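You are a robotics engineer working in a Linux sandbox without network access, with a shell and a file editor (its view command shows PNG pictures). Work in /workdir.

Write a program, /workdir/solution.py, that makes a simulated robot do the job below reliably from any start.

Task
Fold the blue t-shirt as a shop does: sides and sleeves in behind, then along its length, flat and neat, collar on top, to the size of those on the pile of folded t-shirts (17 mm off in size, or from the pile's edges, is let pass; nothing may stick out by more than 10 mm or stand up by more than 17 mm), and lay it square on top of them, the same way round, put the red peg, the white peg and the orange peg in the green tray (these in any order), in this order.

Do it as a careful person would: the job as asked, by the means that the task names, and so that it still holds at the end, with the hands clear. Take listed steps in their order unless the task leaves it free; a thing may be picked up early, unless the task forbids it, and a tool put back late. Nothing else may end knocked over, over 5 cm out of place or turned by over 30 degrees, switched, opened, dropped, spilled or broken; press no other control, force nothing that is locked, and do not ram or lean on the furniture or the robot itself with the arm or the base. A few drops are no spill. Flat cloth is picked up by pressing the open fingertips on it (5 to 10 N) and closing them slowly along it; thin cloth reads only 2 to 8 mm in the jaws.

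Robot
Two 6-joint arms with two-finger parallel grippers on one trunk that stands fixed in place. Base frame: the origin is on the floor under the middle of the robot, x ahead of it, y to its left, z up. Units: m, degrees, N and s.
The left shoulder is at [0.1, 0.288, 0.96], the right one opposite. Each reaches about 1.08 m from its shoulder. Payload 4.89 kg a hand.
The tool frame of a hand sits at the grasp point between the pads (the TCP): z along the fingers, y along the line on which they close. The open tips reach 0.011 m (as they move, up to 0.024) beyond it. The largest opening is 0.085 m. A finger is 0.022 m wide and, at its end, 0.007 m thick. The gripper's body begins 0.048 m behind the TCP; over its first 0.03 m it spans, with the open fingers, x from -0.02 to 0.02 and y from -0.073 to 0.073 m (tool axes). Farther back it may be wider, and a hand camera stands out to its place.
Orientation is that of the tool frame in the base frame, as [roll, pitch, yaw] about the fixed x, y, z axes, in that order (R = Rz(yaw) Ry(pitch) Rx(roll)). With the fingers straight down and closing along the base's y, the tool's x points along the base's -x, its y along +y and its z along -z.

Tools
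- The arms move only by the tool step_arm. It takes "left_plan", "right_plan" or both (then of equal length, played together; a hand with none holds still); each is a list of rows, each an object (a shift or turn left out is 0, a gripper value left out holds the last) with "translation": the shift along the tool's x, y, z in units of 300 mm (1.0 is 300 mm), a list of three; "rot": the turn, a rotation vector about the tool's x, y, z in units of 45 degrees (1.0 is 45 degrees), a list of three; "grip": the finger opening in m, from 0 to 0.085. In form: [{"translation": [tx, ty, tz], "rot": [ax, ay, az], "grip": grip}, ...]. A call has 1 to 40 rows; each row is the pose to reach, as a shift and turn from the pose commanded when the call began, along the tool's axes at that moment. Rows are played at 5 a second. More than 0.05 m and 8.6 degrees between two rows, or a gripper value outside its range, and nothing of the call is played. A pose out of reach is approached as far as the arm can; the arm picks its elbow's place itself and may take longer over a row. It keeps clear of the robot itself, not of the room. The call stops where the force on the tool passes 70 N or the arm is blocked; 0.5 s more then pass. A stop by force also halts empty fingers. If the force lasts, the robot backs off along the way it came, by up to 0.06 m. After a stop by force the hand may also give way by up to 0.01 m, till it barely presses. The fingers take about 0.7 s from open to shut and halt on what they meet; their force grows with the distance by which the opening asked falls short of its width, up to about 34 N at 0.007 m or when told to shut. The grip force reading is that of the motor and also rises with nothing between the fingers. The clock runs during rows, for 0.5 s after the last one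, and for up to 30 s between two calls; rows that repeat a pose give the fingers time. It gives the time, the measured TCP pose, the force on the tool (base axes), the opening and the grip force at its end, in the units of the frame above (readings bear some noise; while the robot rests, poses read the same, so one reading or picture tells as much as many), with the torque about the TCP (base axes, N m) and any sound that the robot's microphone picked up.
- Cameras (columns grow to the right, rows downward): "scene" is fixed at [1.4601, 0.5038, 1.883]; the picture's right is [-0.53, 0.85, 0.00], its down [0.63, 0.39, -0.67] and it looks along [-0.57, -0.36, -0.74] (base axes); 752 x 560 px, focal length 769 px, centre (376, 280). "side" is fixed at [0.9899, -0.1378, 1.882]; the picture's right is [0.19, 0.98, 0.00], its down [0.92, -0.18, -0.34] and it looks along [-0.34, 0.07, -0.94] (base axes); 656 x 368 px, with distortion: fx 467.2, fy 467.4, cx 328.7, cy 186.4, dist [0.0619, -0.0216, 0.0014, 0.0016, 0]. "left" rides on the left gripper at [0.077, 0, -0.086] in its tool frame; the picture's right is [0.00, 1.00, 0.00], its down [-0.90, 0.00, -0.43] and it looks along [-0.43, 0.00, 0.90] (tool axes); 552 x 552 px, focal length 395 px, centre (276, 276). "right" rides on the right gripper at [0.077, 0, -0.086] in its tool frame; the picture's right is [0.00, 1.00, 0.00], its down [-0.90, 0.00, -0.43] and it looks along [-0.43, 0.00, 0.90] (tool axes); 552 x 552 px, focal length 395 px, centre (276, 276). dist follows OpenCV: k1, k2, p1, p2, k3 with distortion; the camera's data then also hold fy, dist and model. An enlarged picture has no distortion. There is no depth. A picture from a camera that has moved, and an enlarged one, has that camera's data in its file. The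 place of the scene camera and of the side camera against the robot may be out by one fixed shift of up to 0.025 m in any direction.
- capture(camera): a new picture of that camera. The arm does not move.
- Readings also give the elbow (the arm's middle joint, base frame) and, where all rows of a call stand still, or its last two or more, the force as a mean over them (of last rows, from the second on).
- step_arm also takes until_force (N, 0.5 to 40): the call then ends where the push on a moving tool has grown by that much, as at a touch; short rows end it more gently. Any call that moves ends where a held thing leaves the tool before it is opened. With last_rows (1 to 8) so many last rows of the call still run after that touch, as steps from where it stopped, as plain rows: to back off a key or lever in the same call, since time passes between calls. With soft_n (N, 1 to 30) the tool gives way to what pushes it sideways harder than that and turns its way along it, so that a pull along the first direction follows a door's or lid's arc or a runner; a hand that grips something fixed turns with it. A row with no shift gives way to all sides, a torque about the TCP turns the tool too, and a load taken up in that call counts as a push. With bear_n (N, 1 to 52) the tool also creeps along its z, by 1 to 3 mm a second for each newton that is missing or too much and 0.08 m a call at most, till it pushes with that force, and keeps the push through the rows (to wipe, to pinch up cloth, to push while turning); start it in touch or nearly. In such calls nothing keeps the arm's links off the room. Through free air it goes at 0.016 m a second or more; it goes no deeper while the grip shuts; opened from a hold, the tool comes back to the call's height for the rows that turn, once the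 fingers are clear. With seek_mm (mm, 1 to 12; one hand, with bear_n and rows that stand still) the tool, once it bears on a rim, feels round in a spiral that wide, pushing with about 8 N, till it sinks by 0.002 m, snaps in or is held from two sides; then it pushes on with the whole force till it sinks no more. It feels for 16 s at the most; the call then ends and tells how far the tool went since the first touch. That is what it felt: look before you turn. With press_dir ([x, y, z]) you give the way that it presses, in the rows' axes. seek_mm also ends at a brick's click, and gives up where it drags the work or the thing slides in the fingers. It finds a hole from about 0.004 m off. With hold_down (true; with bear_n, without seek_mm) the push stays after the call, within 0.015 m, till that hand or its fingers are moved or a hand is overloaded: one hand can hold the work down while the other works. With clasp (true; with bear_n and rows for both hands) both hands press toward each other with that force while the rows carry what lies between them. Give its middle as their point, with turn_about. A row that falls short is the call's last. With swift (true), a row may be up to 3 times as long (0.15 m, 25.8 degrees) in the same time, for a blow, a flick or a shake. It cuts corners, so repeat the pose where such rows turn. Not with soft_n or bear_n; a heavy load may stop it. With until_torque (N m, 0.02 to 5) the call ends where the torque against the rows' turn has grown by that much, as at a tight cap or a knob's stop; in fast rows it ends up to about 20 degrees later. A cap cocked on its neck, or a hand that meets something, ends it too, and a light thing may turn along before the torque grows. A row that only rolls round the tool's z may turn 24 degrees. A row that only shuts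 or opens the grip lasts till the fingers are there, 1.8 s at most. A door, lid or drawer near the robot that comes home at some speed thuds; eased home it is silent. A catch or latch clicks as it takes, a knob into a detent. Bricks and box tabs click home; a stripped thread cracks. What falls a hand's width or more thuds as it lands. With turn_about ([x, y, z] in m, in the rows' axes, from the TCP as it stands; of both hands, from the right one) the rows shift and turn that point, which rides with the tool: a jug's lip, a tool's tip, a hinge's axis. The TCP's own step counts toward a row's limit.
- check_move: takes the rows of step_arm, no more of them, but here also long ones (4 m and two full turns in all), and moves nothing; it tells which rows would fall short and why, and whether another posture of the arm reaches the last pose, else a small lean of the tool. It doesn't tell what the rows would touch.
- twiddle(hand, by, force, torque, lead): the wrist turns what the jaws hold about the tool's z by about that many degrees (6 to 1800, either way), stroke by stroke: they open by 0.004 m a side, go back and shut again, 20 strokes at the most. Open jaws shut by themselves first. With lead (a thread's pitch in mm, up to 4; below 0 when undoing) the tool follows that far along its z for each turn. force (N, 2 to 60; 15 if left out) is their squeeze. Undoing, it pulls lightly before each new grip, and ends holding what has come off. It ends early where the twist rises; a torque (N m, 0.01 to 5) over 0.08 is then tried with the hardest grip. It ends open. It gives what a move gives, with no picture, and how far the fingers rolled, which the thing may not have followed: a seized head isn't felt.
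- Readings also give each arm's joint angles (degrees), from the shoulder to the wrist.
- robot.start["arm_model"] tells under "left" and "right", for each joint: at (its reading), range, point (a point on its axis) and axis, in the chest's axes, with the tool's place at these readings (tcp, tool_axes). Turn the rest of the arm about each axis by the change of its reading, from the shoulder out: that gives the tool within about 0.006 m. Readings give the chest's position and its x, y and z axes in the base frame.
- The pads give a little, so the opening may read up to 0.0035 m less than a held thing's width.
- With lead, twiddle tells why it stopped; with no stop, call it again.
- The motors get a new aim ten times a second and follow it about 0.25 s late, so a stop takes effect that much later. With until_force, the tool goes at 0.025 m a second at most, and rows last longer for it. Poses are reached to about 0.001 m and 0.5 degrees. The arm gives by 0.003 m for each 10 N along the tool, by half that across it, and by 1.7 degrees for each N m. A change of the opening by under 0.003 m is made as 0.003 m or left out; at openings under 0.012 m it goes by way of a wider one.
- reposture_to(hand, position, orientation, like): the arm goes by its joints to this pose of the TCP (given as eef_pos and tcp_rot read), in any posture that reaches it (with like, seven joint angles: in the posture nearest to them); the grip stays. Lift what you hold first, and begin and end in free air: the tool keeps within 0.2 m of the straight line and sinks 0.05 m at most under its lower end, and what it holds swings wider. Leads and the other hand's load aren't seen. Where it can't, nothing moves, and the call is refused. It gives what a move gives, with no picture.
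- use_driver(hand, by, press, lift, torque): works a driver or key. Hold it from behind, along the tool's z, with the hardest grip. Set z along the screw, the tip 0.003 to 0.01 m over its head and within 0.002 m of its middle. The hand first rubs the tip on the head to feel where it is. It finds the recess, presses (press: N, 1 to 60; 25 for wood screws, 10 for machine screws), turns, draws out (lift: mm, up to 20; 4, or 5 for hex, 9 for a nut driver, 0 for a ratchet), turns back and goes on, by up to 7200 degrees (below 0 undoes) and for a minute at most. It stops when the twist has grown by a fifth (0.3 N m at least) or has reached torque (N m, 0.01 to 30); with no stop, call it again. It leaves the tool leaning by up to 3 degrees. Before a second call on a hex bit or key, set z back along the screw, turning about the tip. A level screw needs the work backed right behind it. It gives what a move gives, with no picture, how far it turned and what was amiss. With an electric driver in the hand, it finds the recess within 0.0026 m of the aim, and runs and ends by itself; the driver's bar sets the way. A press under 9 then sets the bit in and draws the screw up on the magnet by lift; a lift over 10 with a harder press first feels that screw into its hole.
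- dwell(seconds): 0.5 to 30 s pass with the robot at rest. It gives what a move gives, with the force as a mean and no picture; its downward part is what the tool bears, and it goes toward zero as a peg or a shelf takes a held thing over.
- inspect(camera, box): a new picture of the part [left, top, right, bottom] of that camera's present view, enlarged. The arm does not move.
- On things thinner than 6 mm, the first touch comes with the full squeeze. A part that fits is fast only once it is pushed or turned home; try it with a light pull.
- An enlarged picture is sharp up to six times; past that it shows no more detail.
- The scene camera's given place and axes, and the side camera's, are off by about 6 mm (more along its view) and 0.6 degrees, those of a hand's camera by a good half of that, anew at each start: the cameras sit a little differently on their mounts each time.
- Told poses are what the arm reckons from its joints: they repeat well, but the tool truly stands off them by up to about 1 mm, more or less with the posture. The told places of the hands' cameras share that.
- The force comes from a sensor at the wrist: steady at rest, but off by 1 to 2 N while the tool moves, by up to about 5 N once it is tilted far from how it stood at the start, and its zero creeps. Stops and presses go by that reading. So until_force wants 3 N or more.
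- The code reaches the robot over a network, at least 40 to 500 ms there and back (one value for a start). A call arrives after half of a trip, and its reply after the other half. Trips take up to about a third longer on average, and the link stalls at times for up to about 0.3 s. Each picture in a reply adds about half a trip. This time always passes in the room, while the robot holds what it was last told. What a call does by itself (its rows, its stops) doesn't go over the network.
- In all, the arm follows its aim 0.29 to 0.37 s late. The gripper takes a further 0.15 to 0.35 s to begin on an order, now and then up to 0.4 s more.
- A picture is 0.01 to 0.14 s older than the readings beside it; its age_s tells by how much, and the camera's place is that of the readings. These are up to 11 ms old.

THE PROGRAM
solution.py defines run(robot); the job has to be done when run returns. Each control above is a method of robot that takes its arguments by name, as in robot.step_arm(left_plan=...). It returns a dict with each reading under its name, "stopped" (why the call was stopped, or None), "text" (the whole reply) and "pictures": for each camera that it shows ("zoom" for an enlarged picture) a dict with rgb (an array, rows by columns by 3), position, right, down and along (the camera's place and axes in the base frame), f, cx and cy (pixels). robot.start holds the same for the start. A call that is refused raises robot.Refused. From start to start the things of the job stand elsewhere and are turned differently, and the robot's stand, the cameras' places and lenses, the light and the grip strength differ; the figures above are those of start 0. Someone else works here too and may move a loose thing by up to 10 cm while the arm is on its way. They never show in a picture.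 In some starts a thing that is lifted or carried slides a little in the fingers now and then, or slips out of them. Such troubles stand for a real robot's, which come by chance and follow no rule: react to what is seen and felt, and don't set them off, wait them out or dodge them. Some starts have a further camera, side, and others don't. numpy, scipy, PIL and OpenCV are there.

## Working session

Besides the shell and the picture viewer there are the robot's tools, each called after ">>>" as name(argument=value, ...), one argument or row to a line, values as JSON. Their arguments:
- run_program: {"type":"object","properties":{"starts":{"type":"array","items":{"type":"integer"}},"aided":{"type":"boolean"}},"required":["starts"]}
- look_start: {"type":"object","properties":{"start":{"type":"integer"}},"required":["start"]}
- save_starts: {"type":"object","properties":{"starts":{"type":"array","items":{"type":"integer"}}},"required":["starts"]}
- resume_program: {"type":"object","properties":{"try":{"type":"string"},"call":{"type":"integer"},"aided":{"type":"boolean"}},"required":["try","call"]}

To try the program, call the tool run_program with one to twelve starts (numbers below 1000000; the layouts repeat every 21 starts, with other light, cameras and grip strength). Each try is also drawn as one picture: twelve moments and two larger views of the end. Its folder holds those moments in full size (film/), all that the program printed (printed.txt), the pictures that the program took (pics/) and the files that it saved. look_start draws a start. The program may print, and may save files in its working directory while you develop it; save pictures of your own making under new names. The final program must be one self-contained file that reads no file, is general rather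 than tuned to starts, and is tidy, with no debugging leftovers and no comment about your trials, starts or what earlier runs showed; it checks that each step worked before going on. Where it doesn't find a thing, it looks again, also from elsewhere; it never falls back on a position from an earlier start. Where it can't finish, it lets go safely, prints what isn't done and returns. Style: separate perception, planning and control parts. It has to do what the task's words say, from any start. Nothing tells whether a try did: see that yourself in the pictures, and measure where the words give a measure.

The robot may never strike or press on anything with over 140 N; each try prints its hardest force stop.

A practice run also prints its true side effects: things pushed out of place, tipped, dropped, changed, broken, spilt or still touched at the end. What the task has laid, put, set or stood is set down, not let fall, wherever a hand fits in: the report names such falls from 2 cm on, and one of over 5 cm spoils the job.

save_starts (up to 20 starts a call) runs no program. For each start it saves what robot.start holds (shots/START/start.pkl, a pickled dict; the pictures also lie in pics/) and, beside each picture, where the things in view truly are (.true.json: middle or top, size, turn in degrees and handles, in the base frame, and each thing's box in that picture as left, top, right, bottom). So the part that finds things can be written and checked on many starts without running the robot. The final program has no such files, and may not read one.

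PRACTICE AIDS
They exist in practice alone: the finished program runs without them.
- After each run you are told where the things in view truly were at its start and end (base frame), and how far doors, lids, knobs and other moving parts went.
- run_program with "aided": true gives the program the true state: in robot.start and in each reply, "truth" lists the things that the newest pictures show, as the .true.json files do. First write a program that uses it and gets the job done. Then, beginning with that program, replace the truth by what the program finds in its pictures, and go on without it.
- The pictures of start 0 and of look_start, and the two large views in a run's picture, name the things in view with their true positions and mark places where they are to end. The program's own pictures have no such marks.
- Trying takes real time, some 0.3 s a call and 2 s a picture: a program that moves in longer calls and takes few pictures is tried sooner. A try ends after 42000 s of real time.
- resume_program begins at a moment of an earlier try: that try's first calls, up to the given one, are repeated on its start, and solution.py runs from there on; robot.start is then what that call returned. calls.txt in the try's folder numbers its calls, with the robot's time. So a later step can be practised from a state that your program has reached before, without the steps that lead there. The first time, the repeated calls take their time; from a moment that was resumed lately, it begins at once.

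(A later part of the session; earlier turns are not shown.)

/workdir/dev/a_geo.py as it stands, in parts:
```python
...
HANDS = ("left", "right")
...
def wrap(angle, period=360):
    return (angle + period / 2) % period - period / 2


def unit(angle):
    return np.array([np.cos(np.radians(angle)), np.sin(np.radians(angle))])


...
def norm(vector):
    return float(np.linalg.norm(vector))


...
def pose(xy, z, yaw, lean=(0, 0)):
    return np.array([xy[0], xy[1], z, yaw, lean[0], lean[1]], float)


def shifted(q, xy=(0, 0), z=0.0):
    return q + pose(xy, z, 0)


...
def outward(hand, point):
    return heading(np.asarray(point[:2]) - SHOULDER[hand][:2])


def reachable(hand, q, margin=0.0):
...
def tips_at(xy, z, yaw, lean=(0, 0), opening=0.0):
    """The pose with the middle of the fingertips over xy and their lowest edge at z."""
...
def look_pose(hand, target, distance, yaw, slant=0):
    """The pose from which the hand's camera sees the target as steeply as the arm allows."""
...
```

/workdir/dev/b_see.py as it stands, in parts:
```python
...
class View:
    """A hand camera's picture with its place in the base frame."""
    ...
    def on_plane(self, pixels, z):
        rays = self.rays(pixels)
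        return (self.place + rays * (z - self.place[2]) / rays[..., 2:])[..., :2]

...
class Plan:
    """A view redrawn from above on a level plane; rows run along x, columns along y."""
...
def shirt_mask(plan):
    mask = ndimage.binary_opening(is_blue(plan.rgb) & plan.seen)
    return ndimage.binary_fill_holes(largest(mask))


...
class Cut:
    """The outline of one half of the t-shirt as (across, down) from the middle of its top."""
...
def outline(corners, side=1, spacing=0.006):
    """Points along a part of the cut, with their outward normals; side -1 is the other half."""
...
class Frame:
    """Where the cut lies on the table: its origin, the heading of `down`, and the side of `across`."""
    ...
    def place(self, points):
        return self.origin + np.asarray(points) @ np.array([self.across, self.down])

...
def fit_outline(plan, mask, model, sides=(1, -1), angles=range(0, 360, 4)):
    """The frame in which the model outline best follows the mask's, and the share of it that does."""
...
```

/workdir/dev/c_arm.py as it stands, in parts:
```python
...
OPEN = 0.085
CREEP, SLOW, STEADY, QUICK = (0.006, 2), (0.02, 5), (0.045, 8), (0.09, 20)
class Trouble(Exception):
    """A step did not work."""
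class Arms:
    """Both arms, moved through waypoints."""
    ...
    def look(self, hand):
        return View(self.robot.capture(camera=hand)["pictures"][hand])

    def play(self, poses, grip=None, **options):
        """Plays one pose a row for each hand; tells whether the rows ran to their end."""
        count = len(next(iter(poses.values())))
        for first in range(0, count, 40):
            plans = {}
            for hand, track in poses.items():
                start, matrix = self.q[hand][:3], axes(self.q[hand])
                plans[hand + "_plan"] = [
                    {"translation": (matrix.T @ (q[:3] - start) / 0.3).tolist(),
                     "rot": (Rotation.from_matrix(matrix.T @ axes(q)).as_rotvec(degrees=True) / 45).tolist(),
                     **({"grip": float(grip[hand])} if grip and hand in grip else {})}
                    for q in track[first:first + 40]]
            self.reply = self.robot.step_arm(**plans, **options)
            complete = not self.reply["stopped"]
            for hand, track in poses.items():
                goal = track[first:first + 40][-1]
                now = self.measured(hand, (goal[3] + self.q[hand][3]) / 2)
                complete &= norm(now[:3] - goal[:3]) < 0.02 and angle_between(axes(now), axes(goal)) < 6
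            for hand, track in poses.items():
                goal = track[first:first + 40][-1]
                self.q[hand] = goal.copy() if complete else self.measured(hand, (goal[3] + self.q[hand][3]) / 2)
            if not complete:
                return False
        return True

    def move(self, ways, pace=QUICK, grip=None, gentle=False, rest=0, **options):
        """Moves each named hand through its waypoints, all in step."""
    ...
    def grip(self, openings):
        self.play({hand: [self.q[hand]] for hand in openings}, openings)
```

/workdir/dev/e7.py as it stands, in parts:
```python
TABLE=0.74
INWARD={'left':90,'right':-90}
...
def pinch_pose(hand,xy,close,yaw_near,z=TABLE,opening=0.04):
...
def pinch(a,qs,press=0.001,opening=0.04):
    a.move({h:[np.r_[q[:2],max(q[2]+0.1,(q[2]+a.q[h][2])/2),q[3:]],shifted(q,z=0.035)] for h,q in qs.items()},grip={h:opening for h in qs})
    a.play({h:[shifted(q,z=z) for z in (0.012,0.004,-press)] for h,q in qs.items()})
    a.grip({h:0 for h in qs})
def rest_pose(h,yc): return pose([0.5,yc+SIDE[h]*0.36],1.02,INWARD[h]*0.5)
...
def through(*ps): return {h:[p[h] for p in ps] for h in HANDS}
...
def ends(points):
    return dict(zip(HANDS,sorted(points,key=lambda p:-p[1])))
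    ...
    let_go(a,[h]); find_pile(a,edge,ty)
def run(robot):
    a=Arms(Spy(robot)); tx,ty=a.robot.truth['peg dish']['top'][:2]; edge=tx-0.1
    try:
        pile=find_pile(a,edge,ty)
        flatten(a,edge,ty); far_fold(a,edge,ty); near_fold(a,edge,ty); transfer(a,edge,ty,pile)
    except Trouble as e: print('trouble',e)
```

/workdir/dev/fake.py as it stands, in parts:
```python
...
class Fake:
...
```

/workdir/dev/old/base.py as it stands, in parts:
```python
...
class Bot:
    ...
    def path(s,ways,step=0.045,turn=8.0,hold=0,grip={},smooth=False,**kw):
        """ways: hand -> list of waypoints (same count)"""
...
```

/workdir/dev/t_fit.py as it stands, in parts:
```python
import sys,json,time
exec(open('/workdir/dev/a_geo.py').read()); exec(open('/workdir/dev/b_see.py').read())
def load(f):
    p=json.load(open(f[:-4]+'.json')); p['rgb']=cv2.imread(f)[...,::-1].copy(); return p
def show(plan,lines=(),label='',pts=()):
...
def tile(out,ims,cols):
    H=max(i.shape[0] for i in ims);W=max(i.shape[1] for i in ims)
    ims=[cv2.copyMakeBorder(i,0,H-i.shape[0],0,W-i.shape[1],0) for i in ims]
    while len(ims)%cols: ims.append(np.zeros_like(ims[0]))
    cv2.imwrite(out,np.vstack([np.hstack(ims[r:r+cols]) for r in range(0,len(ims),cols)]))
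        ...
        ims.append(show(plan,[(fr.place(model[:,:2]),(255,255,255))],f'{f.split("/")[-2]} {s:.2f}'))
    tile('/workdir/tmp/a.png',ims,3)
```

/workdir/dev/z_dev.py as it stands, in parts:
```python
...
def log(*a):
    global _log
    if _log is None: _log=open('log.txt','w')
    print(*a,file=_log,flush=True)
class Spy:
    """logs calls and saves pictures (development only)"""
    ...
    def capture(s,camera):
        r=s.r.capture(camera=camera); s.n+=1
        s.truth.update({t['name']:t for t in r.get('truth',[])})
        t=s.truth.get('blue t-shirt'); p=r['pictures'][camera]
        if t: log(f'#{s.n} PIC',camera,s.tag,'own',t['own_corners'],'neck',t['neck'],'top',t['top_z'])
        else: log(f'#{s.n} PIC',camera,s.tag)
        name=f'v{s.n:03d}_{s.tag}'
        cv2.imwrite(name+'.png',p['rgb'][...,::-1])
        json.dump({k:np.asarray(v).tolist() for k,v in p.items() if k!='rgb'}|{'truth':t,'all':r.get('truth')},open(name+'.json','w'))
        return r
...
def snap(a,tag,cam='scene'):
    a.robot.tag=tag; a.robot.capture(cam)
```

```bash
cd /workdir; cat > dev/pl.py <<'EOF'
"""pl.py cols step half files...: top-down views"""
import sys; sys.path.insert(0,'/workdir/dev')
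from t_fit import *
import os
cols,step,half=int(sys.argv[1]),float(sys.argv[2])/1000,float(sys.argv[3]); ims=[]
for f in sys.argv[4:]:
    if not os.path.exists(f): continue
    p=load(f); v=View(p); t=p.get('truth'); c=v.on_plane(v.centre,0.745)
    if t and norm(np.array(t['centre'][:2])-c)<0.2: c=t['centre']
    z=0.79 if 'pile' in f else 0.745
    plan=Plan(v,c,z,half,step); im=show(plan,label=f.split('/')[-2].replace('start','')+' '+f.split('/')[-1][:-4])
    if t:
        for k,q in enumerate(t['own_corners']+[t['neck']]):
            r,cc=im.shape[0]-(np.array(q[:2])-plan.corner)/step; cv2.putText(im,'0123n'[k],(int(cc)-4,int(r)+4),0,0.4,(0,255,255),1)
    ims.append(im)
tile('/workdir/tmp/a.png',ims,cols)
EOF
python3 dev/pl.py 4 1.5 0.3 runs/010_start13/v*_{line1,line2,d2,side,far,strip,pile}.png; cat runs/010_start13/log.txt | cut -c1-190 | grep -v "^#.* | "; grep -h "#.* | " runs/010_start13/log.txt | tail -1
```

```text
#2 PIC right pile own [[0.947, 0.001, 0.747], [0.882, 0.011, 0.747], [0.814, 0.011, 0.747], [0.969, 0.057, 0.747]] neck [0.847, 0.044, 0.768] top 0.837
pile [ 0.892 -0.767] 190.87199673362167 0.6691176470588235 [{'name': 'folded red t-shirt', 'centre': [0.896, -0.762, 0.771], 'size': [0.189, 0.229, 0.021], 'yaw': -83.0, 'tilt': 0, 'foot_top
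#11 PIC right line1 own [[0.715, -0.366, 0.751], [0.649, -0.308, 0.742], [0.695, -0.173, 0.763], [0.711, -0.225, 0.741]] neck [0.638, -0.141, 0.756] top 0.819
tip [ 0.705 -0.365] 57.17877820133331
#20 PIC right line2 own [[0.732, -0.136, 0.753], [0.614, -0.299, 0.743], [0.621, -0.579, 0.744], [0.671, -0.442, 0.744]] neck [0.71, -0.561, 0.742] top 0.78
tip [ 0.719 -0.123] -124.30504856851665
tip [ 0.678 -0.605] 85.19211663848424
span 0.489600868054786
#26 PIC scene d2hang own [[0.794, -0.132, 1.117], [0.765, -0.324, 0.945], [0.785, -0.639, 1.07], [0.789, -0.32, 0.852]] neck [0.791, -0.551, 0.962] top 1.144
#32 PIC right d2 own [[0.657, -0.137, 0.742], [0.795, -0.316, 0.742], [0.697, -0.633, 0.743], [0.918, -0.316, 0.744]] neck [0.812, -0.548, 0.742] top 0.766
d2 fit [ 0.827 -0.551] 134.78349650272185 -1 0.9035087719298246
span 0.40940657053838303
#38 PIC scene sidehang own [[0.794, -0.157, 1.178], [0.769, -0.179, 0.927], [0.781, -0.484, 0.816], [0.801, -0.512, 1.105]] neck [0.794, -0.595, 1.047] top 1.201
#44 PIC right side own [[0.629, -0.151, 0.745], [0.864, -0.168, 0.742], [0.964, -0.487, 0.741], [0.692, -0.472, 0.75]] neck [0.722, -0.567, 0.742] top 0.764
open fit [ 0.727 -0.584] 88.96588837641104 -1 0.6989247311827957 print 0.0
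  pinch off left 10
span 0.3844036550294495
#50 PIC scene sidehang own [[0.821, -0.191, 0.908], [0.801, -0.169, 1.17], [0.83, -0.512, 1.095], [0.76, -0.485, 0.833]] neck [0.784, -0.592, 1.058] top 1.191
#56 PIC right side own [[0.86, -0.187, 0.742], [0.609, -0.226, 0.744], [0.72, -0.521, 0.755], [0.934, -0.487, 0.741]] neck [0.732, -0.599, 0.742] top 0.772
open fit [ 0.738 -0.614] 92.62240069916307 -1 0.7526881720430108 print 0.00762
span 0.4029155844155844
#62 PIC scene farhang own [[0.606, -0.153, 1.107], [0.576, -0.177, 0.934], [0.535, -0.473, 0.826], [0.588, -0.487, 1.011]] neck [0.58, -0.585, 1.048] top 1.143
#67 PIC right far own [[0.931, -0.169, 0.744], [0.716, -0.171, 0.745], [0.593, -0.472, 0.75], [0.792, -0.487, 0.742]] neck [0.819, -0.582, 0.742] top 0.766
far fit [ 0.824 -0.596] 88.38676821730112 1 0.5808383233532934
far fold at [np.float64(0.07028956287921789), np.float64(0.10063822239109149), np.float64(0.1093467625617434)]
#72 PIC scene nearhang own [[0.93, -0.17, 0.743], [0.928, -0.191, 0.889], [0.863, -0.501, 0.774], [0.79, -0.486, 0.745]] neck [0.903, -0.584, 0.83] top 0.921
#77 PIC right strip own [[0.93, -0.17, 0.744], [0.757, -0.178, 0.741], [0.85, -0.501, 0.745], [0.788, -0.486, 0.741]] neck [0.813, -0.579, 0.742] top 0.768
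strip fit [ 0.819 -0.588] 85.89106545730925 0.77
#83 PIC scene packhang own [[0.91, -0.342, 0.828], [0.788, -0.307, 0.82], [0.79, -0.333, 0.779], [0.83, -0.349, 0.821]] neck [0.829, -0.361, 0.807] top 1.04
#85 PIC scene packhang2 own [[1.001, -0.682, 0.827], [0.98, -0.773, 0.818], [1.023, -0.803, 0.778], [1.039, -0.749, 0.824]] neck [1.038, -0.753, 0.814] top 1.039
#90 PIC right pile own [[0.954, -0.678, 0.789], [0.964, -0.805, 0.789], [1.023, -0.81, 0.741], [1.003, -0.762, 0.782]] neck [1.012, -0.762, 0.774] top 0.829
pile [ 0.895 -0.768] 188.37163945297743 0.375 [{'name': 'folded red t-shirt', 'centre': [0.894, -0.763, 0.771], 'size': [0.189, 0.229, 0.021], 'yaw': -83.0, 'tilt': 0, 'foot_top_z': [0.761, 
#89 t198+3.0 7r R1561 | r [ 0.863 -0.652  1.023] [-1 -2 -7] F[ 1.4  0.4 -0.8] w0.0851  
```

View /workdir/tmp/a.png

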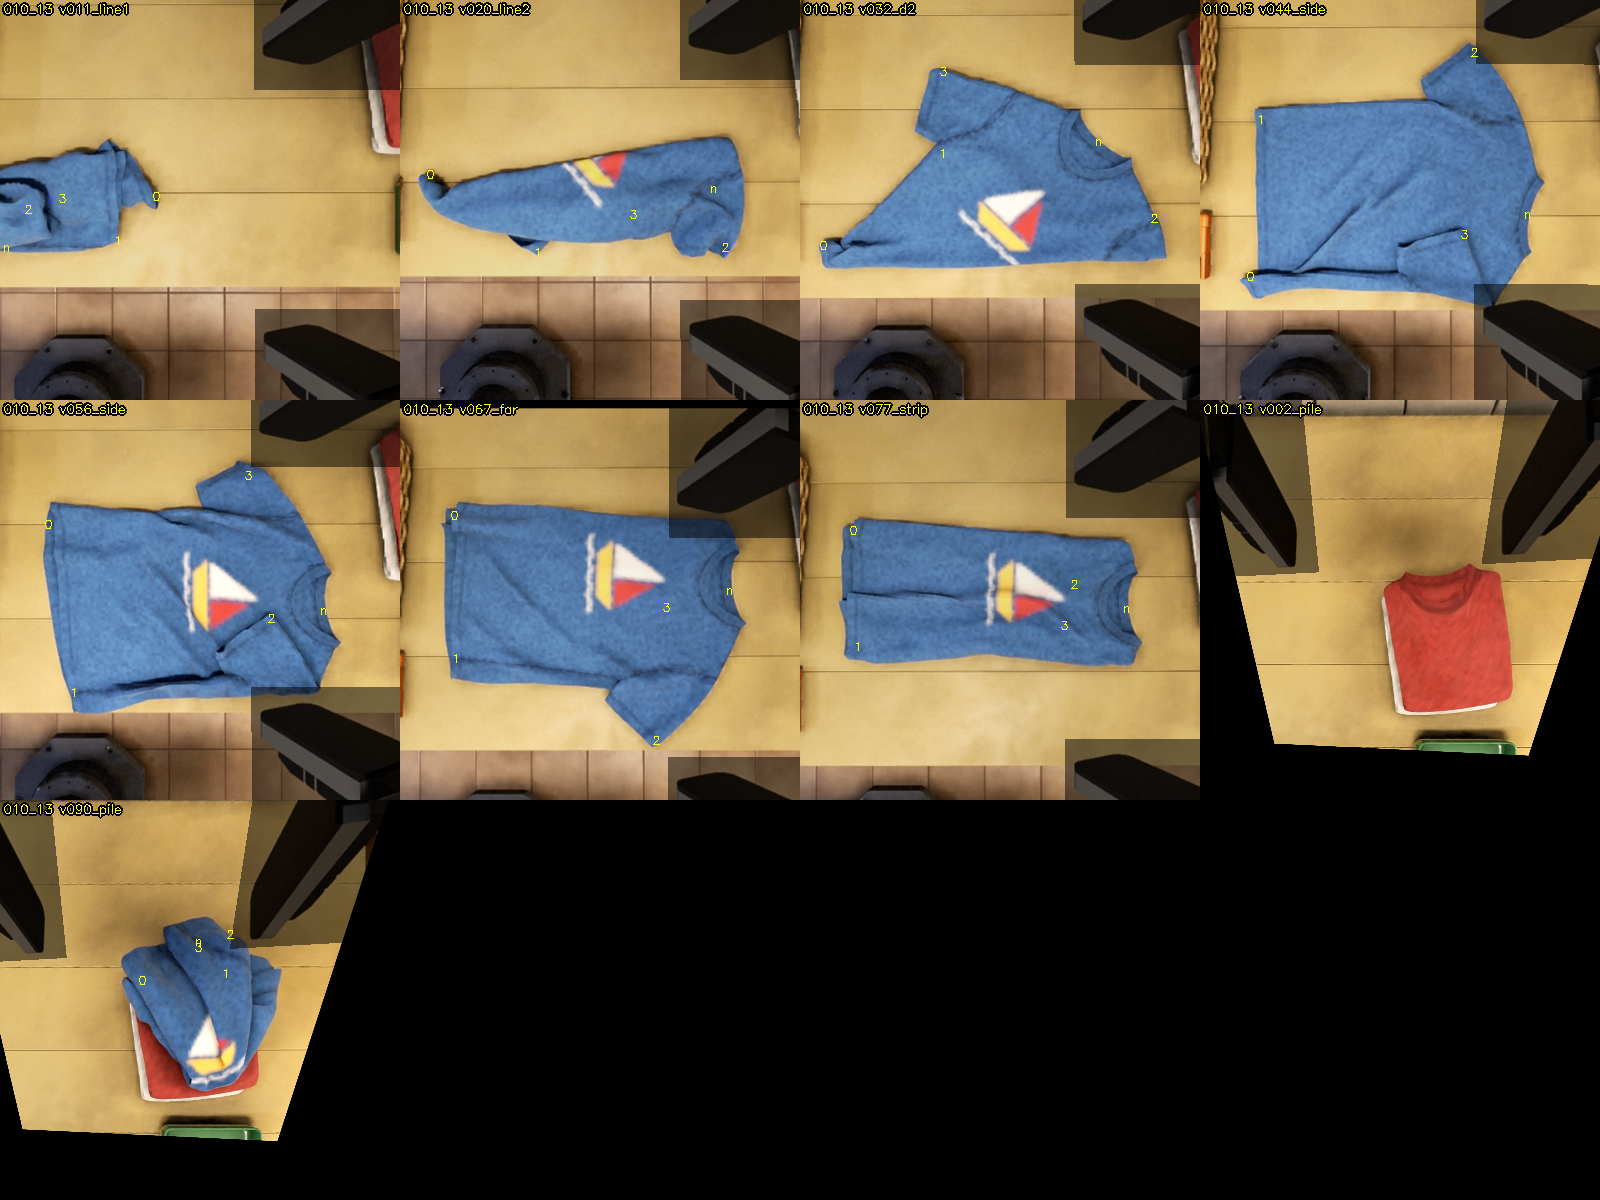

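```bash
cd /workdir
python3 dev/pl.py 6 2.2 0.3 $(for n in 1 4 5 6 7 10 11; do ls runs/010_start$n/v*_{line1,line2,d2}.png; done); grep -h "d2 fit\|span" runs/010_start{1,4,5,6,7,10,11}/log.txt; grep "stopped" runs/010_start5/log.txt | cut -c1-250
```

```text
span 0.4086017743475915
d2 fit [ 0.649 -0.284] 332.9438062638112 -1 0.5526315789473685
span 0.4346018062548751
d2 fit [ 0.606 -0.01 ] 92.28434004547697 -1 0.5789473684210527
span 0.49350001013171213
d2 fit [ 0.815 -0.248] 187.9556965628405 1 0.5263157894736842
span 0.42870167949286136
d2 fit [ 0.836 -0.422] 132.40679322949129 -1 0.6052631578947368
span 0.42990120958192246
d2 fit [ 0.753 -0.157] 230.3583298495955 1 0.5526315789473685
span 0.42160137570933043
d2 fit [ 0.643 -0.041] 28.953279052534775 1 0.5614035087719298
span 0.4139004952884208
d2 fit [0.712 0.107] 131.60085803143977 -1 0.5526315789473685
#25 t56+3.0 17r R674 | l [ 0.78  -0.044  1.139] [90 30  0] F[-0.7 -1.6 -1.1] w0.0023 | r [ 0.78  -0.537  1.139] [-90  30   0] F[ 3.6  1.7 -1.3] w0.0042 stopped in row 12 (right hand): the force on the tool changed by as much as was asked; the command
#28 t62+3.3 14r R734 | l [ 0.677 -0.049  0.826] [91 36 -1] F[-2.3 -0.9  1.6] w0.0023 | r [ 0.679 -0.533  0.795] [-90  32   0] F[2.7 0.6 0.1] w0.0042 stopped in row 14 (left hand): the force on the tool passed its limit at 74 N (the readings are from 
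```

View /workdir/tmp/a.png

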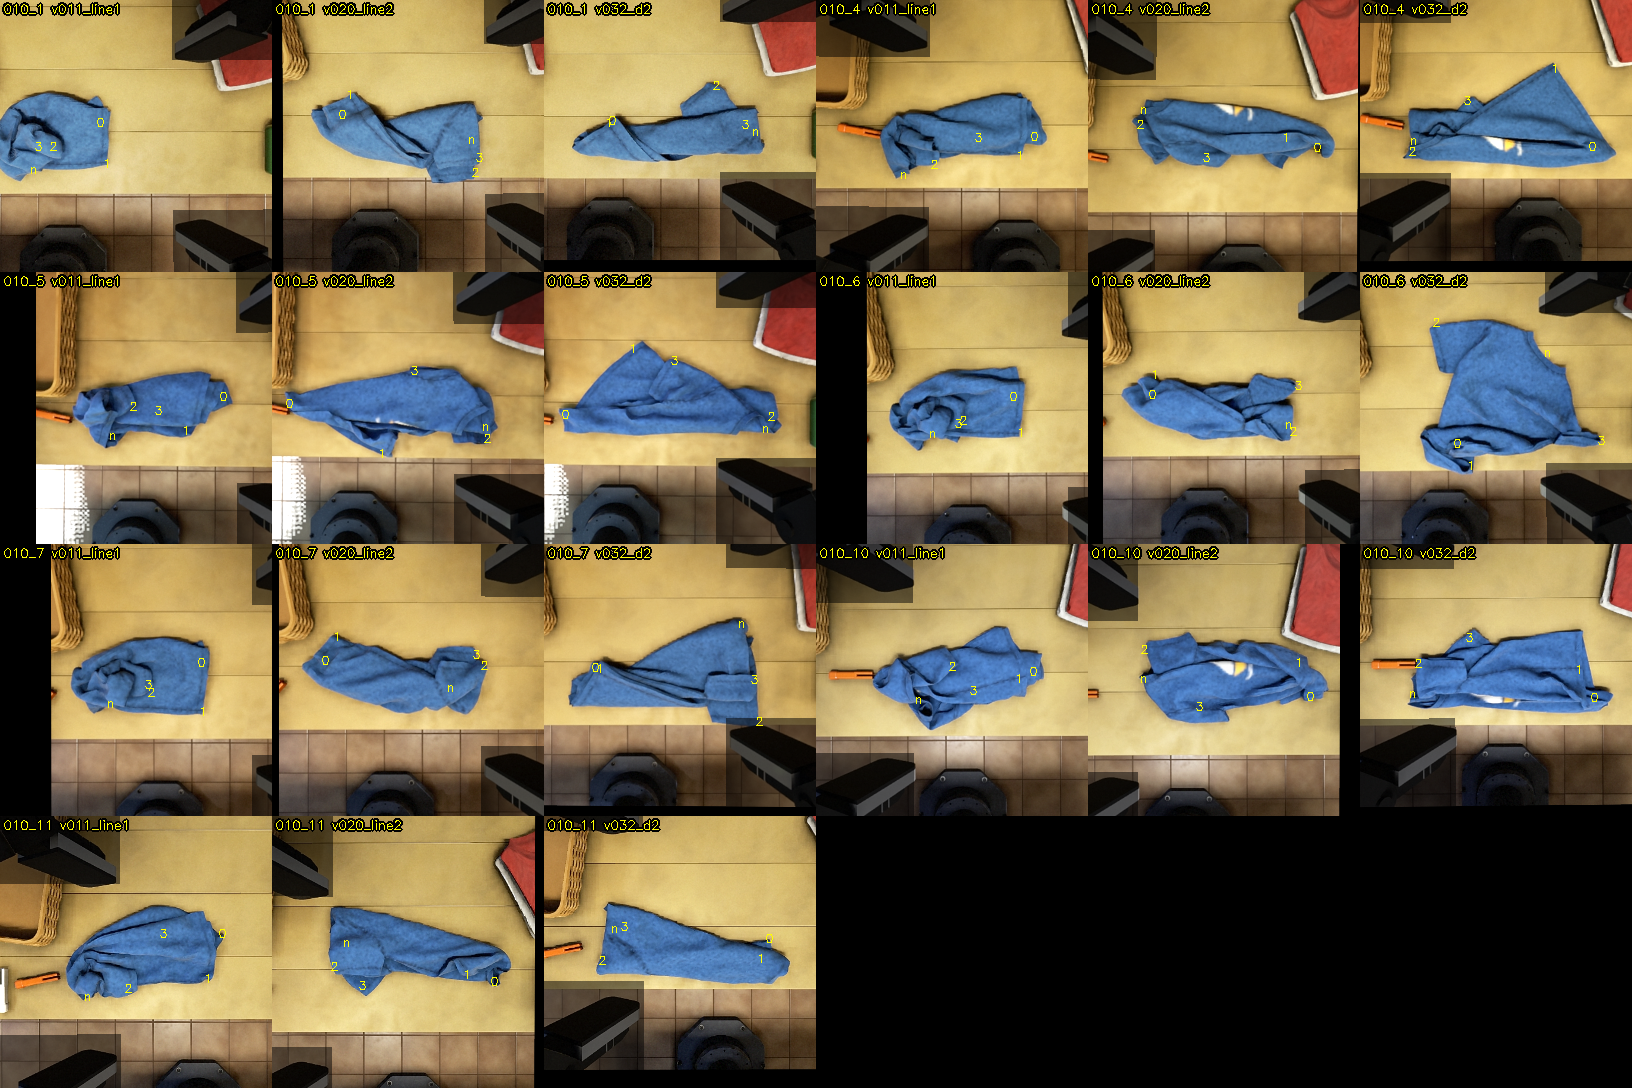

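```bash
cd /workdir; sed -n '/^#67/,/^#78/p' runs/010_start13/log.txt | cut -c1-200; cd dev; python3 - <<'EOF'
s=open('c_arm.py').read()
s=s.replace('''goal.copy() if complete else self.measured''','''goal.copy() if complete and "bear_n" not in options else self.measured''')
open('c_arm.py','w').write(s)
s=open('e7.py').read()
open('lib7.py','w').write(s[:s.index('def run(robot)')])
EOF
cat > e8.py <<'EOF'
def rect_model(L):
    hh=[Cut.NECK,Cut.COLLAR,np.array([0.0945,0.022]),np.array([0.0945,L]),np.array([0,L])]
    return np.vstack([outline(hh),outline(hh,-1)])
def look_at(a,xy,tag,L,z=TABLE+0.012,h='right',dist=0.45,yaw=0,angles=range(0,360,4)):
    a.move({h:[shifted(a.q[h],z=0.08),look_pose(h,[*xy,z],dist,yaw)]},grip={h:OPEN})
    a.robot.tag=tag; plan=Plan(a.look(h),xy,z); mask=shirt_mask(plan)
    fr,score=fit_outline(plan,mask,rect_model(L),(1,),angles); log(tag,'fit',fr.origin,fr.angle,score); return fr
def press_slide(a,fr,to,L,spots,force=4,z=0.014):
    """spots: hand -> (local point, yaw)"""
    mid=np.array([0,L/2]); turn=wrap(to.angle-fr.angle); ways={h:[] for h in spots}
    for s in np.linspace(0,1,7):
        f=Frame((0,0),fr.angle+s*turn,1); f.origin=fr.place(mid)*(1-s)+to.place(mid)*s-f.place(mid)
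        for h,(p,yaw) in spots.items():
            q=pinch_pose(h,f.place(p),yaw+90+s*turn,yaw+s*turn,TABLE+z,0.08); ways[h].append(q)
    a.move({h:[shifted(w[0],z=0.12),shifted(w[0],z=0.02)] for h,w in ways.items()},grip={h:0.08 for h in ways})
    a.move({h:w[0] for h,w in ways.items()},SLOW)
    a.play({h:[a.q[h]]*6 for h in ways},bear_n=force)
    a.move({h:[shifted(q,z=a.q[h][2]-w[0][2]) for q in w[1:]] for h,w in ways.items()},(0.02,5),bear_n=force)
    a.move({h:shifted(a.q[h],z=0.05) for h in ways},STEADY)
def length_fold(a,fr):
    pts=ends([fr.place([u,0.232]) for u in (-0.065,0.065)]); inw=-fr.down; qs={}
    for h in HANDS:
        yaw=INWARD[h]+wrap(fr.angle-90-INWARD[h],180); qs[h]=tips_at(pts[h],TABLE+0.002,yaw,-28*unit(yaw),0.04)
        log(h,qs[h],reachable(h,qs[h]))
    pinch(a,qs)
    def at(d,z,lean): return {h:pose(pts[h]+d*inw,TABLE+z,qs[h][3],qs[h][4:]+lean*inw) for h in HANDS}
    a.move(through(at(0.02,0.05,0),at(0.18,0.19,10),at(0.2,0.215,10)),STEADY,gentle=True,rest=2); snap(a,'lenhang')
    a.move(through(at(0.18,0.19,15),at(0.03,0.055,30),at(0.0,0.034,35),at(-0.01,0.032,35)),STEADY,gentle=True)
    a.grip({h:0.03 for h in HANDS})
    a.move({h:shifted(a.q[h],-0.03*inw,0.03) for h in HANDS},STEADY)
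def run(robot):
    a=Arms(Spy(robot)); tx,ty=0.68,-0.79; edge=tx-0.1; yc=ty+0.425
    pile=Frame((0,0),187,1); pile.origin=np.array([0.896,-0.762])-pile.place([0,0.1145])
    fr=look_at(a,[0.82,-0.37],'strip',0.42,dist=0.52,yaw=-90)
    to=Frame((0,0),170,1); to.origin=np.array([edge+0.235,-0.33])-to.place([0,0.21])
    press_slide(a,fr,to,0.42,{'right':([0,0.08],fr.angle-180),'left':([0,0.35],fr.angle-180)})
    a.move({'left':[shifted(a.q['left'],z=0.1),rest_pose('left',yc+0.1)]})
    fr=look_at(a,[0.82,-0.33],'turned',0.42,dist=0.5)
    length_fold(a,fr)
    a.move({'left':[shifted(a.q['left'],z=0.1),rest_pose('left',yc+0.1)]})
    fr=look_at(a,[0.88,-0.35],'packet',0.229,TABLE+0.02,dist=0.4,angles=range(130,230,3))
    to=Frame(pile.place([-0.225,0]),pile.angle,1); log(to.origin)
    press_slide(a,fr,to,0.229,{'right':([0,0.115],fr.angle-180)},z=0.028)
    fr=look_at(a,to.place([0,0.11]),'beside',0.229,TABLE+0.02,dist=0.4,angles=range(130,230,3))
    h='right'; p=fr.place([0.082,0.125]); q=pinch_pose(h,p,fr.angle+90,0,TABLE+0.003,0.045); pinch(a,{h:q},opening=0.045)
    d=pile.place([0.082,0.125])-p; e=pinch_pose(h,p+d,pile.angle+90,0,0.782+0.005,0.045)
    a.move({h:[shifted(q,0.05*d,0.085),shifted(q,0.3*d,0.085)]},SLOW); snap(a,'climb')
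    a.move({h:[shifted(e,-0.5*d,0.015),e]},SLOW)
    a.grip({h:0.04}); a.move({h:shifted(e,z=0.04)},STEADY)
    look_at(a,pile.place([0,0.11]),'pile',0.229,0.8,dist=0.36,angles=range(130,230,3))
EOF
cat > fake8.py <<'EOF'
exec(open('/workdir/dev/fake.py').read())
f=Fake(13)
fits=iter([Frame([0.819,-0.588],86,1),Frame([1.02,-0.365],170,1),Frame([1.02,-0.365],170,1),Frame([0.98,-0.525],187,1),Frame([1.02,-0.365],170,1)])
G['fit_outline']=lambda *a:(next(fits),1)
G['shirt_mask']=lambda plan:plan.xy[...,0]>0
run(f); print(f.n,f.state['clock']); G['_log'].flush()
EOF
cat a_geo.py b_see.py c_arm.py z_dev.py lib7.py e8.py > ../solution.py; python3 fake8.py; cut -c1-200 ../tmp/log.txt | sed 's/F\[[^]]*\]//g'
```

```text
#67 PIC right far own [[0.931, -0.169, 0.744], [0.716, -0.171, 0.745], [0.593, -0.472, 0.75], [0.792, -0.487, 0.742]] neck [0.819, -0.582, 0.742] top 0.766
far fit [ 0.824 -0.596] 88.38676821730112 1 0.5808383233532934
far fold at [np.float64(0.07028956287921789), np.float64(0.10063822239109149), np.float64(0.1093467625617434)]
#68 t152+3.6 6r R1265 | l [ 0.741 -0.188  0.796] [89  0  0] F[-0.2  0.4 -0.3] w0.0401 | r [ 0.731 -0.553  0.798] [-92   0   0] F[0.3 0.2 0.2] w0.0401  
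#69 t153+1.3 3r R1270 | l [ 0.741 -0.188  0.765] [89  0  0] F[-0.3  1.3  7.1] w0.0401 | r [ 0.732 -0.554  0.765] [-92   0   0] F[-1.5  0.9  7. ] w0.0405  
#70 t159+5.7 1r R1322 | l [ 0.742 -0.188  0.766] [89  0  0] F[0.6 0.5 8.5] w0.004 | r [ 0.732 -0.554  0.767] [-91   0   0] F[ 0.6 -0.1 10.6] w0.0036  
#71 t162+3.3 13r R1352 | l [ 0.915 -0.193  0.925] [ 88  36 -22] F[ 1.   0.4 -0.1] w0.004 | r [ 0.906 -0.558  0.926] [-92  10   0] F[0.4 0.7 0. ] w0.0036  
#72 PIC scene nearhang own [[0.93, -0.17, 0.743], [0.928, -0.191, 0.889], [0.863, -0.501, 0.774], [0.79, -0.486, 0.745]] neck [0.903, -0.584, 0.83] top 0.921
#73 t166+4.0 11r R1388 | l [ 0.736 -0.188  0.765] [88 40 -1] F[0.6 1.1 0.4] w0.004 | r [ 0.726 -0.553  0.767] [-92  40  -1] F[-0.2  2.2  0.3] w0.0036  
#74 t168+1.5 1r R1398 | l [ 0.736 -0.188  0.767] [88 40 -1] F[0.8 0.7 3.3] w0.0253 | r [ 0.726 -0.553  0.768] [-92  40  -1] F[0.4 2.4 2.1] w0.0249  
#75 t169+1.8 1r R1402 | l [ 0.704 -0.187  0.795] [88 40 -1] F[ 0.6  0.5 -0.1] w0.0249 | r [ 0.695 -0.552  0.795] [-92  40  -1] F[-0.5  1.7  0.2] w0.0243  
#76 t171+1.8 5r R1404 | l [ 0.5   -0.004  1.021] [45  1  0] F[-0.1  0.3  0.2] w0.0851 | r [ 0.78  -0.437  1.151] [-90   1  25] F[-1.4  0.9  1. ] w0.0851  
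#77 PIC right strip own [[0.93, -0.17, 0.744], [0.757, -0.178, 0.741], [0.85, -0.501, 0.745], [0.788, -0.486, 0.741]] neck [0.813, -0.579, 0.742] top 0.768
strip fit [ 0.819 -0.588] 85.89106545730925 0.77
#78 t173+2.3 2r R1406 | l [0.5   0.094 1.02 ] [45  0  0] F[-0.7  0.3 -0.6] w0.0851  
#1 t2+2.1 6r R0 | r [ 0.82  -0.402  1.161] [-90   0  25]  w0.085  
#2 PIC right strip own [[0.947, 0.001, 0.747], [0.882, 0.011, 0.747], [0.814, 0.011, 0.747], [0.969, 0.057, 0.747]] neck [0.847, 0.044, 0.768] top 0.837
strip fit [ 0.819 -0.588] 86 1Traceback (most recent call last):
  File "/workdir/dev/fake8.py", line 6, in <module>
    run(f); print(f.n,f.state['clock']); G['_log'].flush()
    ~~~^^^
  File "<string>", line 587, in run
  File "<string>", line 565, in press_slide
  File "<string>", line 430, in pinch_pose
Trouble: out of reach left [ 0.843 -0.239]
```

```bash
cd /workdir/dev; python3 - <<'EOF'
s=open('e8.py').read()
s=s.replace('''            q=pinch_pose(h,f.place(p),yaw+90+s*turn,yaw+s*turn,TABLE+z,0.08); ways[h].append(q)''','''            q=pinch_pose(h,f.place(p),yaw+90+s*turn,yaw+s*turn,TABLE+z,0.08) if h=='right' else touch_pose(h,f.place(p),TABLE+z,yaw); ways[h].append(q)''')
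s=s.replace("grip={h:0.08 for h in ways}","grip={h:0.08 if h=='right' else 0.0 for h in ways}")
s=s.replace("'left':([0,0.35],fr.angle-180)","'left':([0,0.385],50)")
s='''def touch_pose(h,xy,z,yaw):
    for t in range(0,50,2):
        q=tips_at(xy,z,yaw,t*unit(outward(h,xy)))
        if reachable(h,q,0.008): return q
    raise Trouble('touch')
'''+s
open('e8.py','w').write(s)
EOF
cat a_geo.py b_see.py c_arm.py z_dev.py lib7.py e8.py > ../solution.py; python3 fake8.py; cut -c1-200 ../tmp/log.txt | sed 's/F\[[^]]*\]//g' | grep -v PIC
```

```text
  REACH 10 left 0 [  0.805  -0.25    0.779  80.     -4.862 -27.575]
  REACH 10 left 1 [  0.805  -0.25    0.771  80.     -4.862 -27.575]
  REACH 10 left 2 [  0.805  -0.25    0.766  80.     -4.862 -27.575]
  REACH 11 left 0 [  0.805  -0.25    0.766  80.     -4.862 -27.575]
  REACH 12 left 0 [  0.805  -0.251   0.766  80.     -3.511 -28.032]
  REACH 12 left 1 [  0.805  -0.251   0.767  80.     -1.866 -28.588]
  REACH 12 left 2 [  0.806  -0.251   0.767  80.      0.334 -29.333]
31 62.1
#1 t2+2.1 6r R0 | r [ 0.82  -0.402  1.161] [-90   0  25]  w0.085  
strip fit [ 0.819 -0.588] 86 1
#3 t4+2.1 6r R0 | l [ 0.839 -0.198  0.799] [ 50  17 -14]  w0.003 | r [ 0.825 -0.508  0.786] [-94   0   0]  w0.08  
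#4 t6+1.3 2r R0 | l [ 0.839 -0.198  0.779] [ 50  17 -14]  w0.003 | r [ 0.825 -0.508  0.766] [-94   0   0]  w0.08  
#5 t8+2.1 6r R0 | l [ 0.839 -0.198  0.779] [ 50  17 -14]  w0.003 | r [ 0.825 -0.508  0.766] [-94   0   0]  w0.08  
#6 t12+4.3 17r R0 | l [ 0.642 -0.298  0.778] [50  3 -3]  w0.003 | r [ 0.943 -0.353  0.767] [-10   0   0]  w0.08  
#7 t13+1.3 2r R0 | l [ 0.642 -0.298  0.828] [50  3 -3]  w0.003 | r [ 0.943 -0.353  0.817] [-10   0   0]  w0.08  
#8 t15+2.1 6r R0 | l [0.5   0.095 1.02 ] [45  0  0]  w0.003  
#9 t17+1.9 5r R0 | r [ 0.771 -0.34   1.139] [  0 -14   1]  w0.085  
turned fit [ 1.02  -0.365] 170 1
left [  0.805  -0.25    0.767  80.     -4.862 -27.575] False
right [   0.778   -0.399    0.767 -100.       4.862   27.575] True
#11 t20+2.3 7r R0 | l [ 0.805 -0.25   0.802] [ 80   3 -30]  w0.04 | r [ 0.778 -0.399  0.802] [-100    5   28]  w0.04  
#12 t21+1.5 3r R0 | l [ 0.805 -0.25   0.766] [ 80  -5 -28]  w0.04 | r [ 0.778 -0.399  0.766] [-100    5   28]  w0.04  
#13 t22+1.1 1r R0 | l [ 0.805 -0.25   0.766] [ 80  -5 -28]  w0.003 | r [ 0.778 -0.399  0.766] [-100    5   28]  w0.003  
#14 t27+5.3 22r R0 | l [ 0.92  -0.235  0.955] [ 80  56 -42]  w0.003 | r [ 0.977 -0.423  0.955] [-100   15   26]  w0.003  
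#16 t32+4.1 16r R0 | l [ 0.793 -0.259  0.772] [ 80  30 -34]  w0.003 | r [ 0.77  -0.387  0.772] [-100   39   21]  w0.003  
#17 t33+1.1 1r R0 | l [ 0.793 -0.259  0.772] [ 80  30 -34]  w0.03 | r [ 0.77  -0.387  0.772] [-100   39   21]  w0.03  
#18 t34+1.1 1r R0 | l [ 0.763 -0.254  0.802] [ 80  30 -34]  w0.03 | r [ 0.741 -0.382  0.802] [-100   39   21]  w0.03  
#19 t36+2.3 7r R0 | l [0.5   0.095 1.02 ] [45  0  0]  w0.03  
#20 t38+2.3 7r R0 | r [ 0.842 -0.356  1.048] [  0 -12   1]  w0.085  
packet fit [ 1.02  -0.365] 170 1
[ 0.982 -0.525]
#22 t40+1.5 3r R0 | r [ 0.907 -0.345  0.8  ] [-10   0   0]  w0.08  
#23 t41+1.3 2r R0 | r [ 0.907 -0.345  0.78 ] [-10   0   0]  w0.08  
#24 t43+2.1 6r R0 | r [ 0.907 -0.345  0.78 ] [-10   0   0]  w0.08  
#25 t46+2.9 10r R0 | r [ 0.868 -0.539  0.78 ] [7 0 0]  w0.08  
#26 t47+1.3 2r R0 | r [ 0.868 -0.539  0.83 ] [7 0 0]  w0.08  
#27 t49+1.5 3r R0 | r [ 0.835 -0.528  1.048] [  0 -12  -2]  w0.085  
beside fit [ 0.98  -0.525] 187 1
#29 t51+1.7 4r R0 | r [ 0.866 -0.622  0.799] [7 0 0]  w0.045  
#30 t52+1.5 3r R0 | r [ 0.866 -0.622  0.763] [7 0 0]  w0.045  
#31 t53+1.1 1r R0 | r [ 0.866 -0.622  0.763] [7 0 0]  w0.003  
#32 t56+2.5 8r R0 | r [ 0.875 -0.689  0.849] [7 0 0]  w0.003  
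#34 t58+2.7 9r R0 | r [ 0.893 -0.845  0.81 ] [7 8 1]  w0.003  
#35 t60+1.1 1r R0 | r [ 0.893 -0.845  0.81 ] [7 8 1]  w0.04  
#36 t61+1.1 1r R0 | r [ 0.893 -0.845  0.85 ] [7 8 1]  w0.04  
#37 t62+1.5 3r R0 | r [ 0.837 -0.722  1.04 ] [-2 -3 -9]  w0.085  
pile fit [ 1.02  -0.365] 170 1
```

```bash
cd /workdir/dev; sed -i 's/\[edge+0.235,-0.33\]/[edge+0.228,-0.285]/; s/-28\*unit(yaw)/-31*unit(yaw)/' e8.py; sed -i 's/Frame(\[1.02,-0.365\],170,1)/Frame([1.015,-0.32],170,1)/g' fake8.py; cat a_geo.py b_see.py c_arm.py z_dev.py lib7.py e8.py > ../solution.py; python3 fake8.py
```

```text
31 62.50000000000001
```

>>> resume_program(
  try="010_start13",
  call=76,
  aided=true,
)

```text
start 13: the program ran to its end; ended at 243 s after 38 calls; force stops 0; side effects: none; picture: runs/011_start13/film.png
truly, at the start (base frame, m): blue t-shirt middle [0.901, 0.025, 0.775], its own corners (two of the hem, then the upper outer ends) [[0.947, 0.001, 0.747], [0.882, 0.011, 0.747], [0.814, 0.011, 0.747], [0.969, 0.057, 0.747]], the middle of its top edge [0.847, 0.044, 0.768], 20% lying open; red peg middle [0.694, 0.081, 0.748], turned 74.0 degrees; peg dish top [0.68, -0.79, 0.744], turned -90.0 degrees; white peg middle [0.667, -0.006, 0.748], turned -12.0 degrees; orange peg middle [0.679, -0.102, 0.748], turned 159.0 degrees; wicker basket middle [0.902, 0.019, 0.775], turned -4.0 degrees; green tray middle [0.68, -0.79, 0.757], turned -90.0 degrees
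truly, at the end (base frame, m): blue t-shirt middle [0.884, -0.774, 0.78], its own corners (two of the hem, then the upper outer ends) [[0.951, -0.663, 0.744], [0.909, -0.831, 0.785], [0.94, -0.787, 0.79], [0.913, -0.765, 0.786]], the middle of its top edge [1.002, -0.756, 0.778], 29% lying open; red peg middle [0.694, 0.081, 0.748], turned 74.0 degrees; peg dish top [0.68, -0.79, 0.744], turned -90.0 degrees; white peg middle [0.667, -0.006, 0.748], turned -12.0 degrees; orange peg middle [0.678, -0.089, 0.748], turned 179.0 degrees; folded red t-shirt middle [0.909, -0.857, 0.771], turned -80.0 degrees; folded white t-shirt middle [0.908, -0.841, 0.75], turned -84.0 degrees; green tray middle [0.68, -0.79, 0.757], turned -90.0 degrees
```

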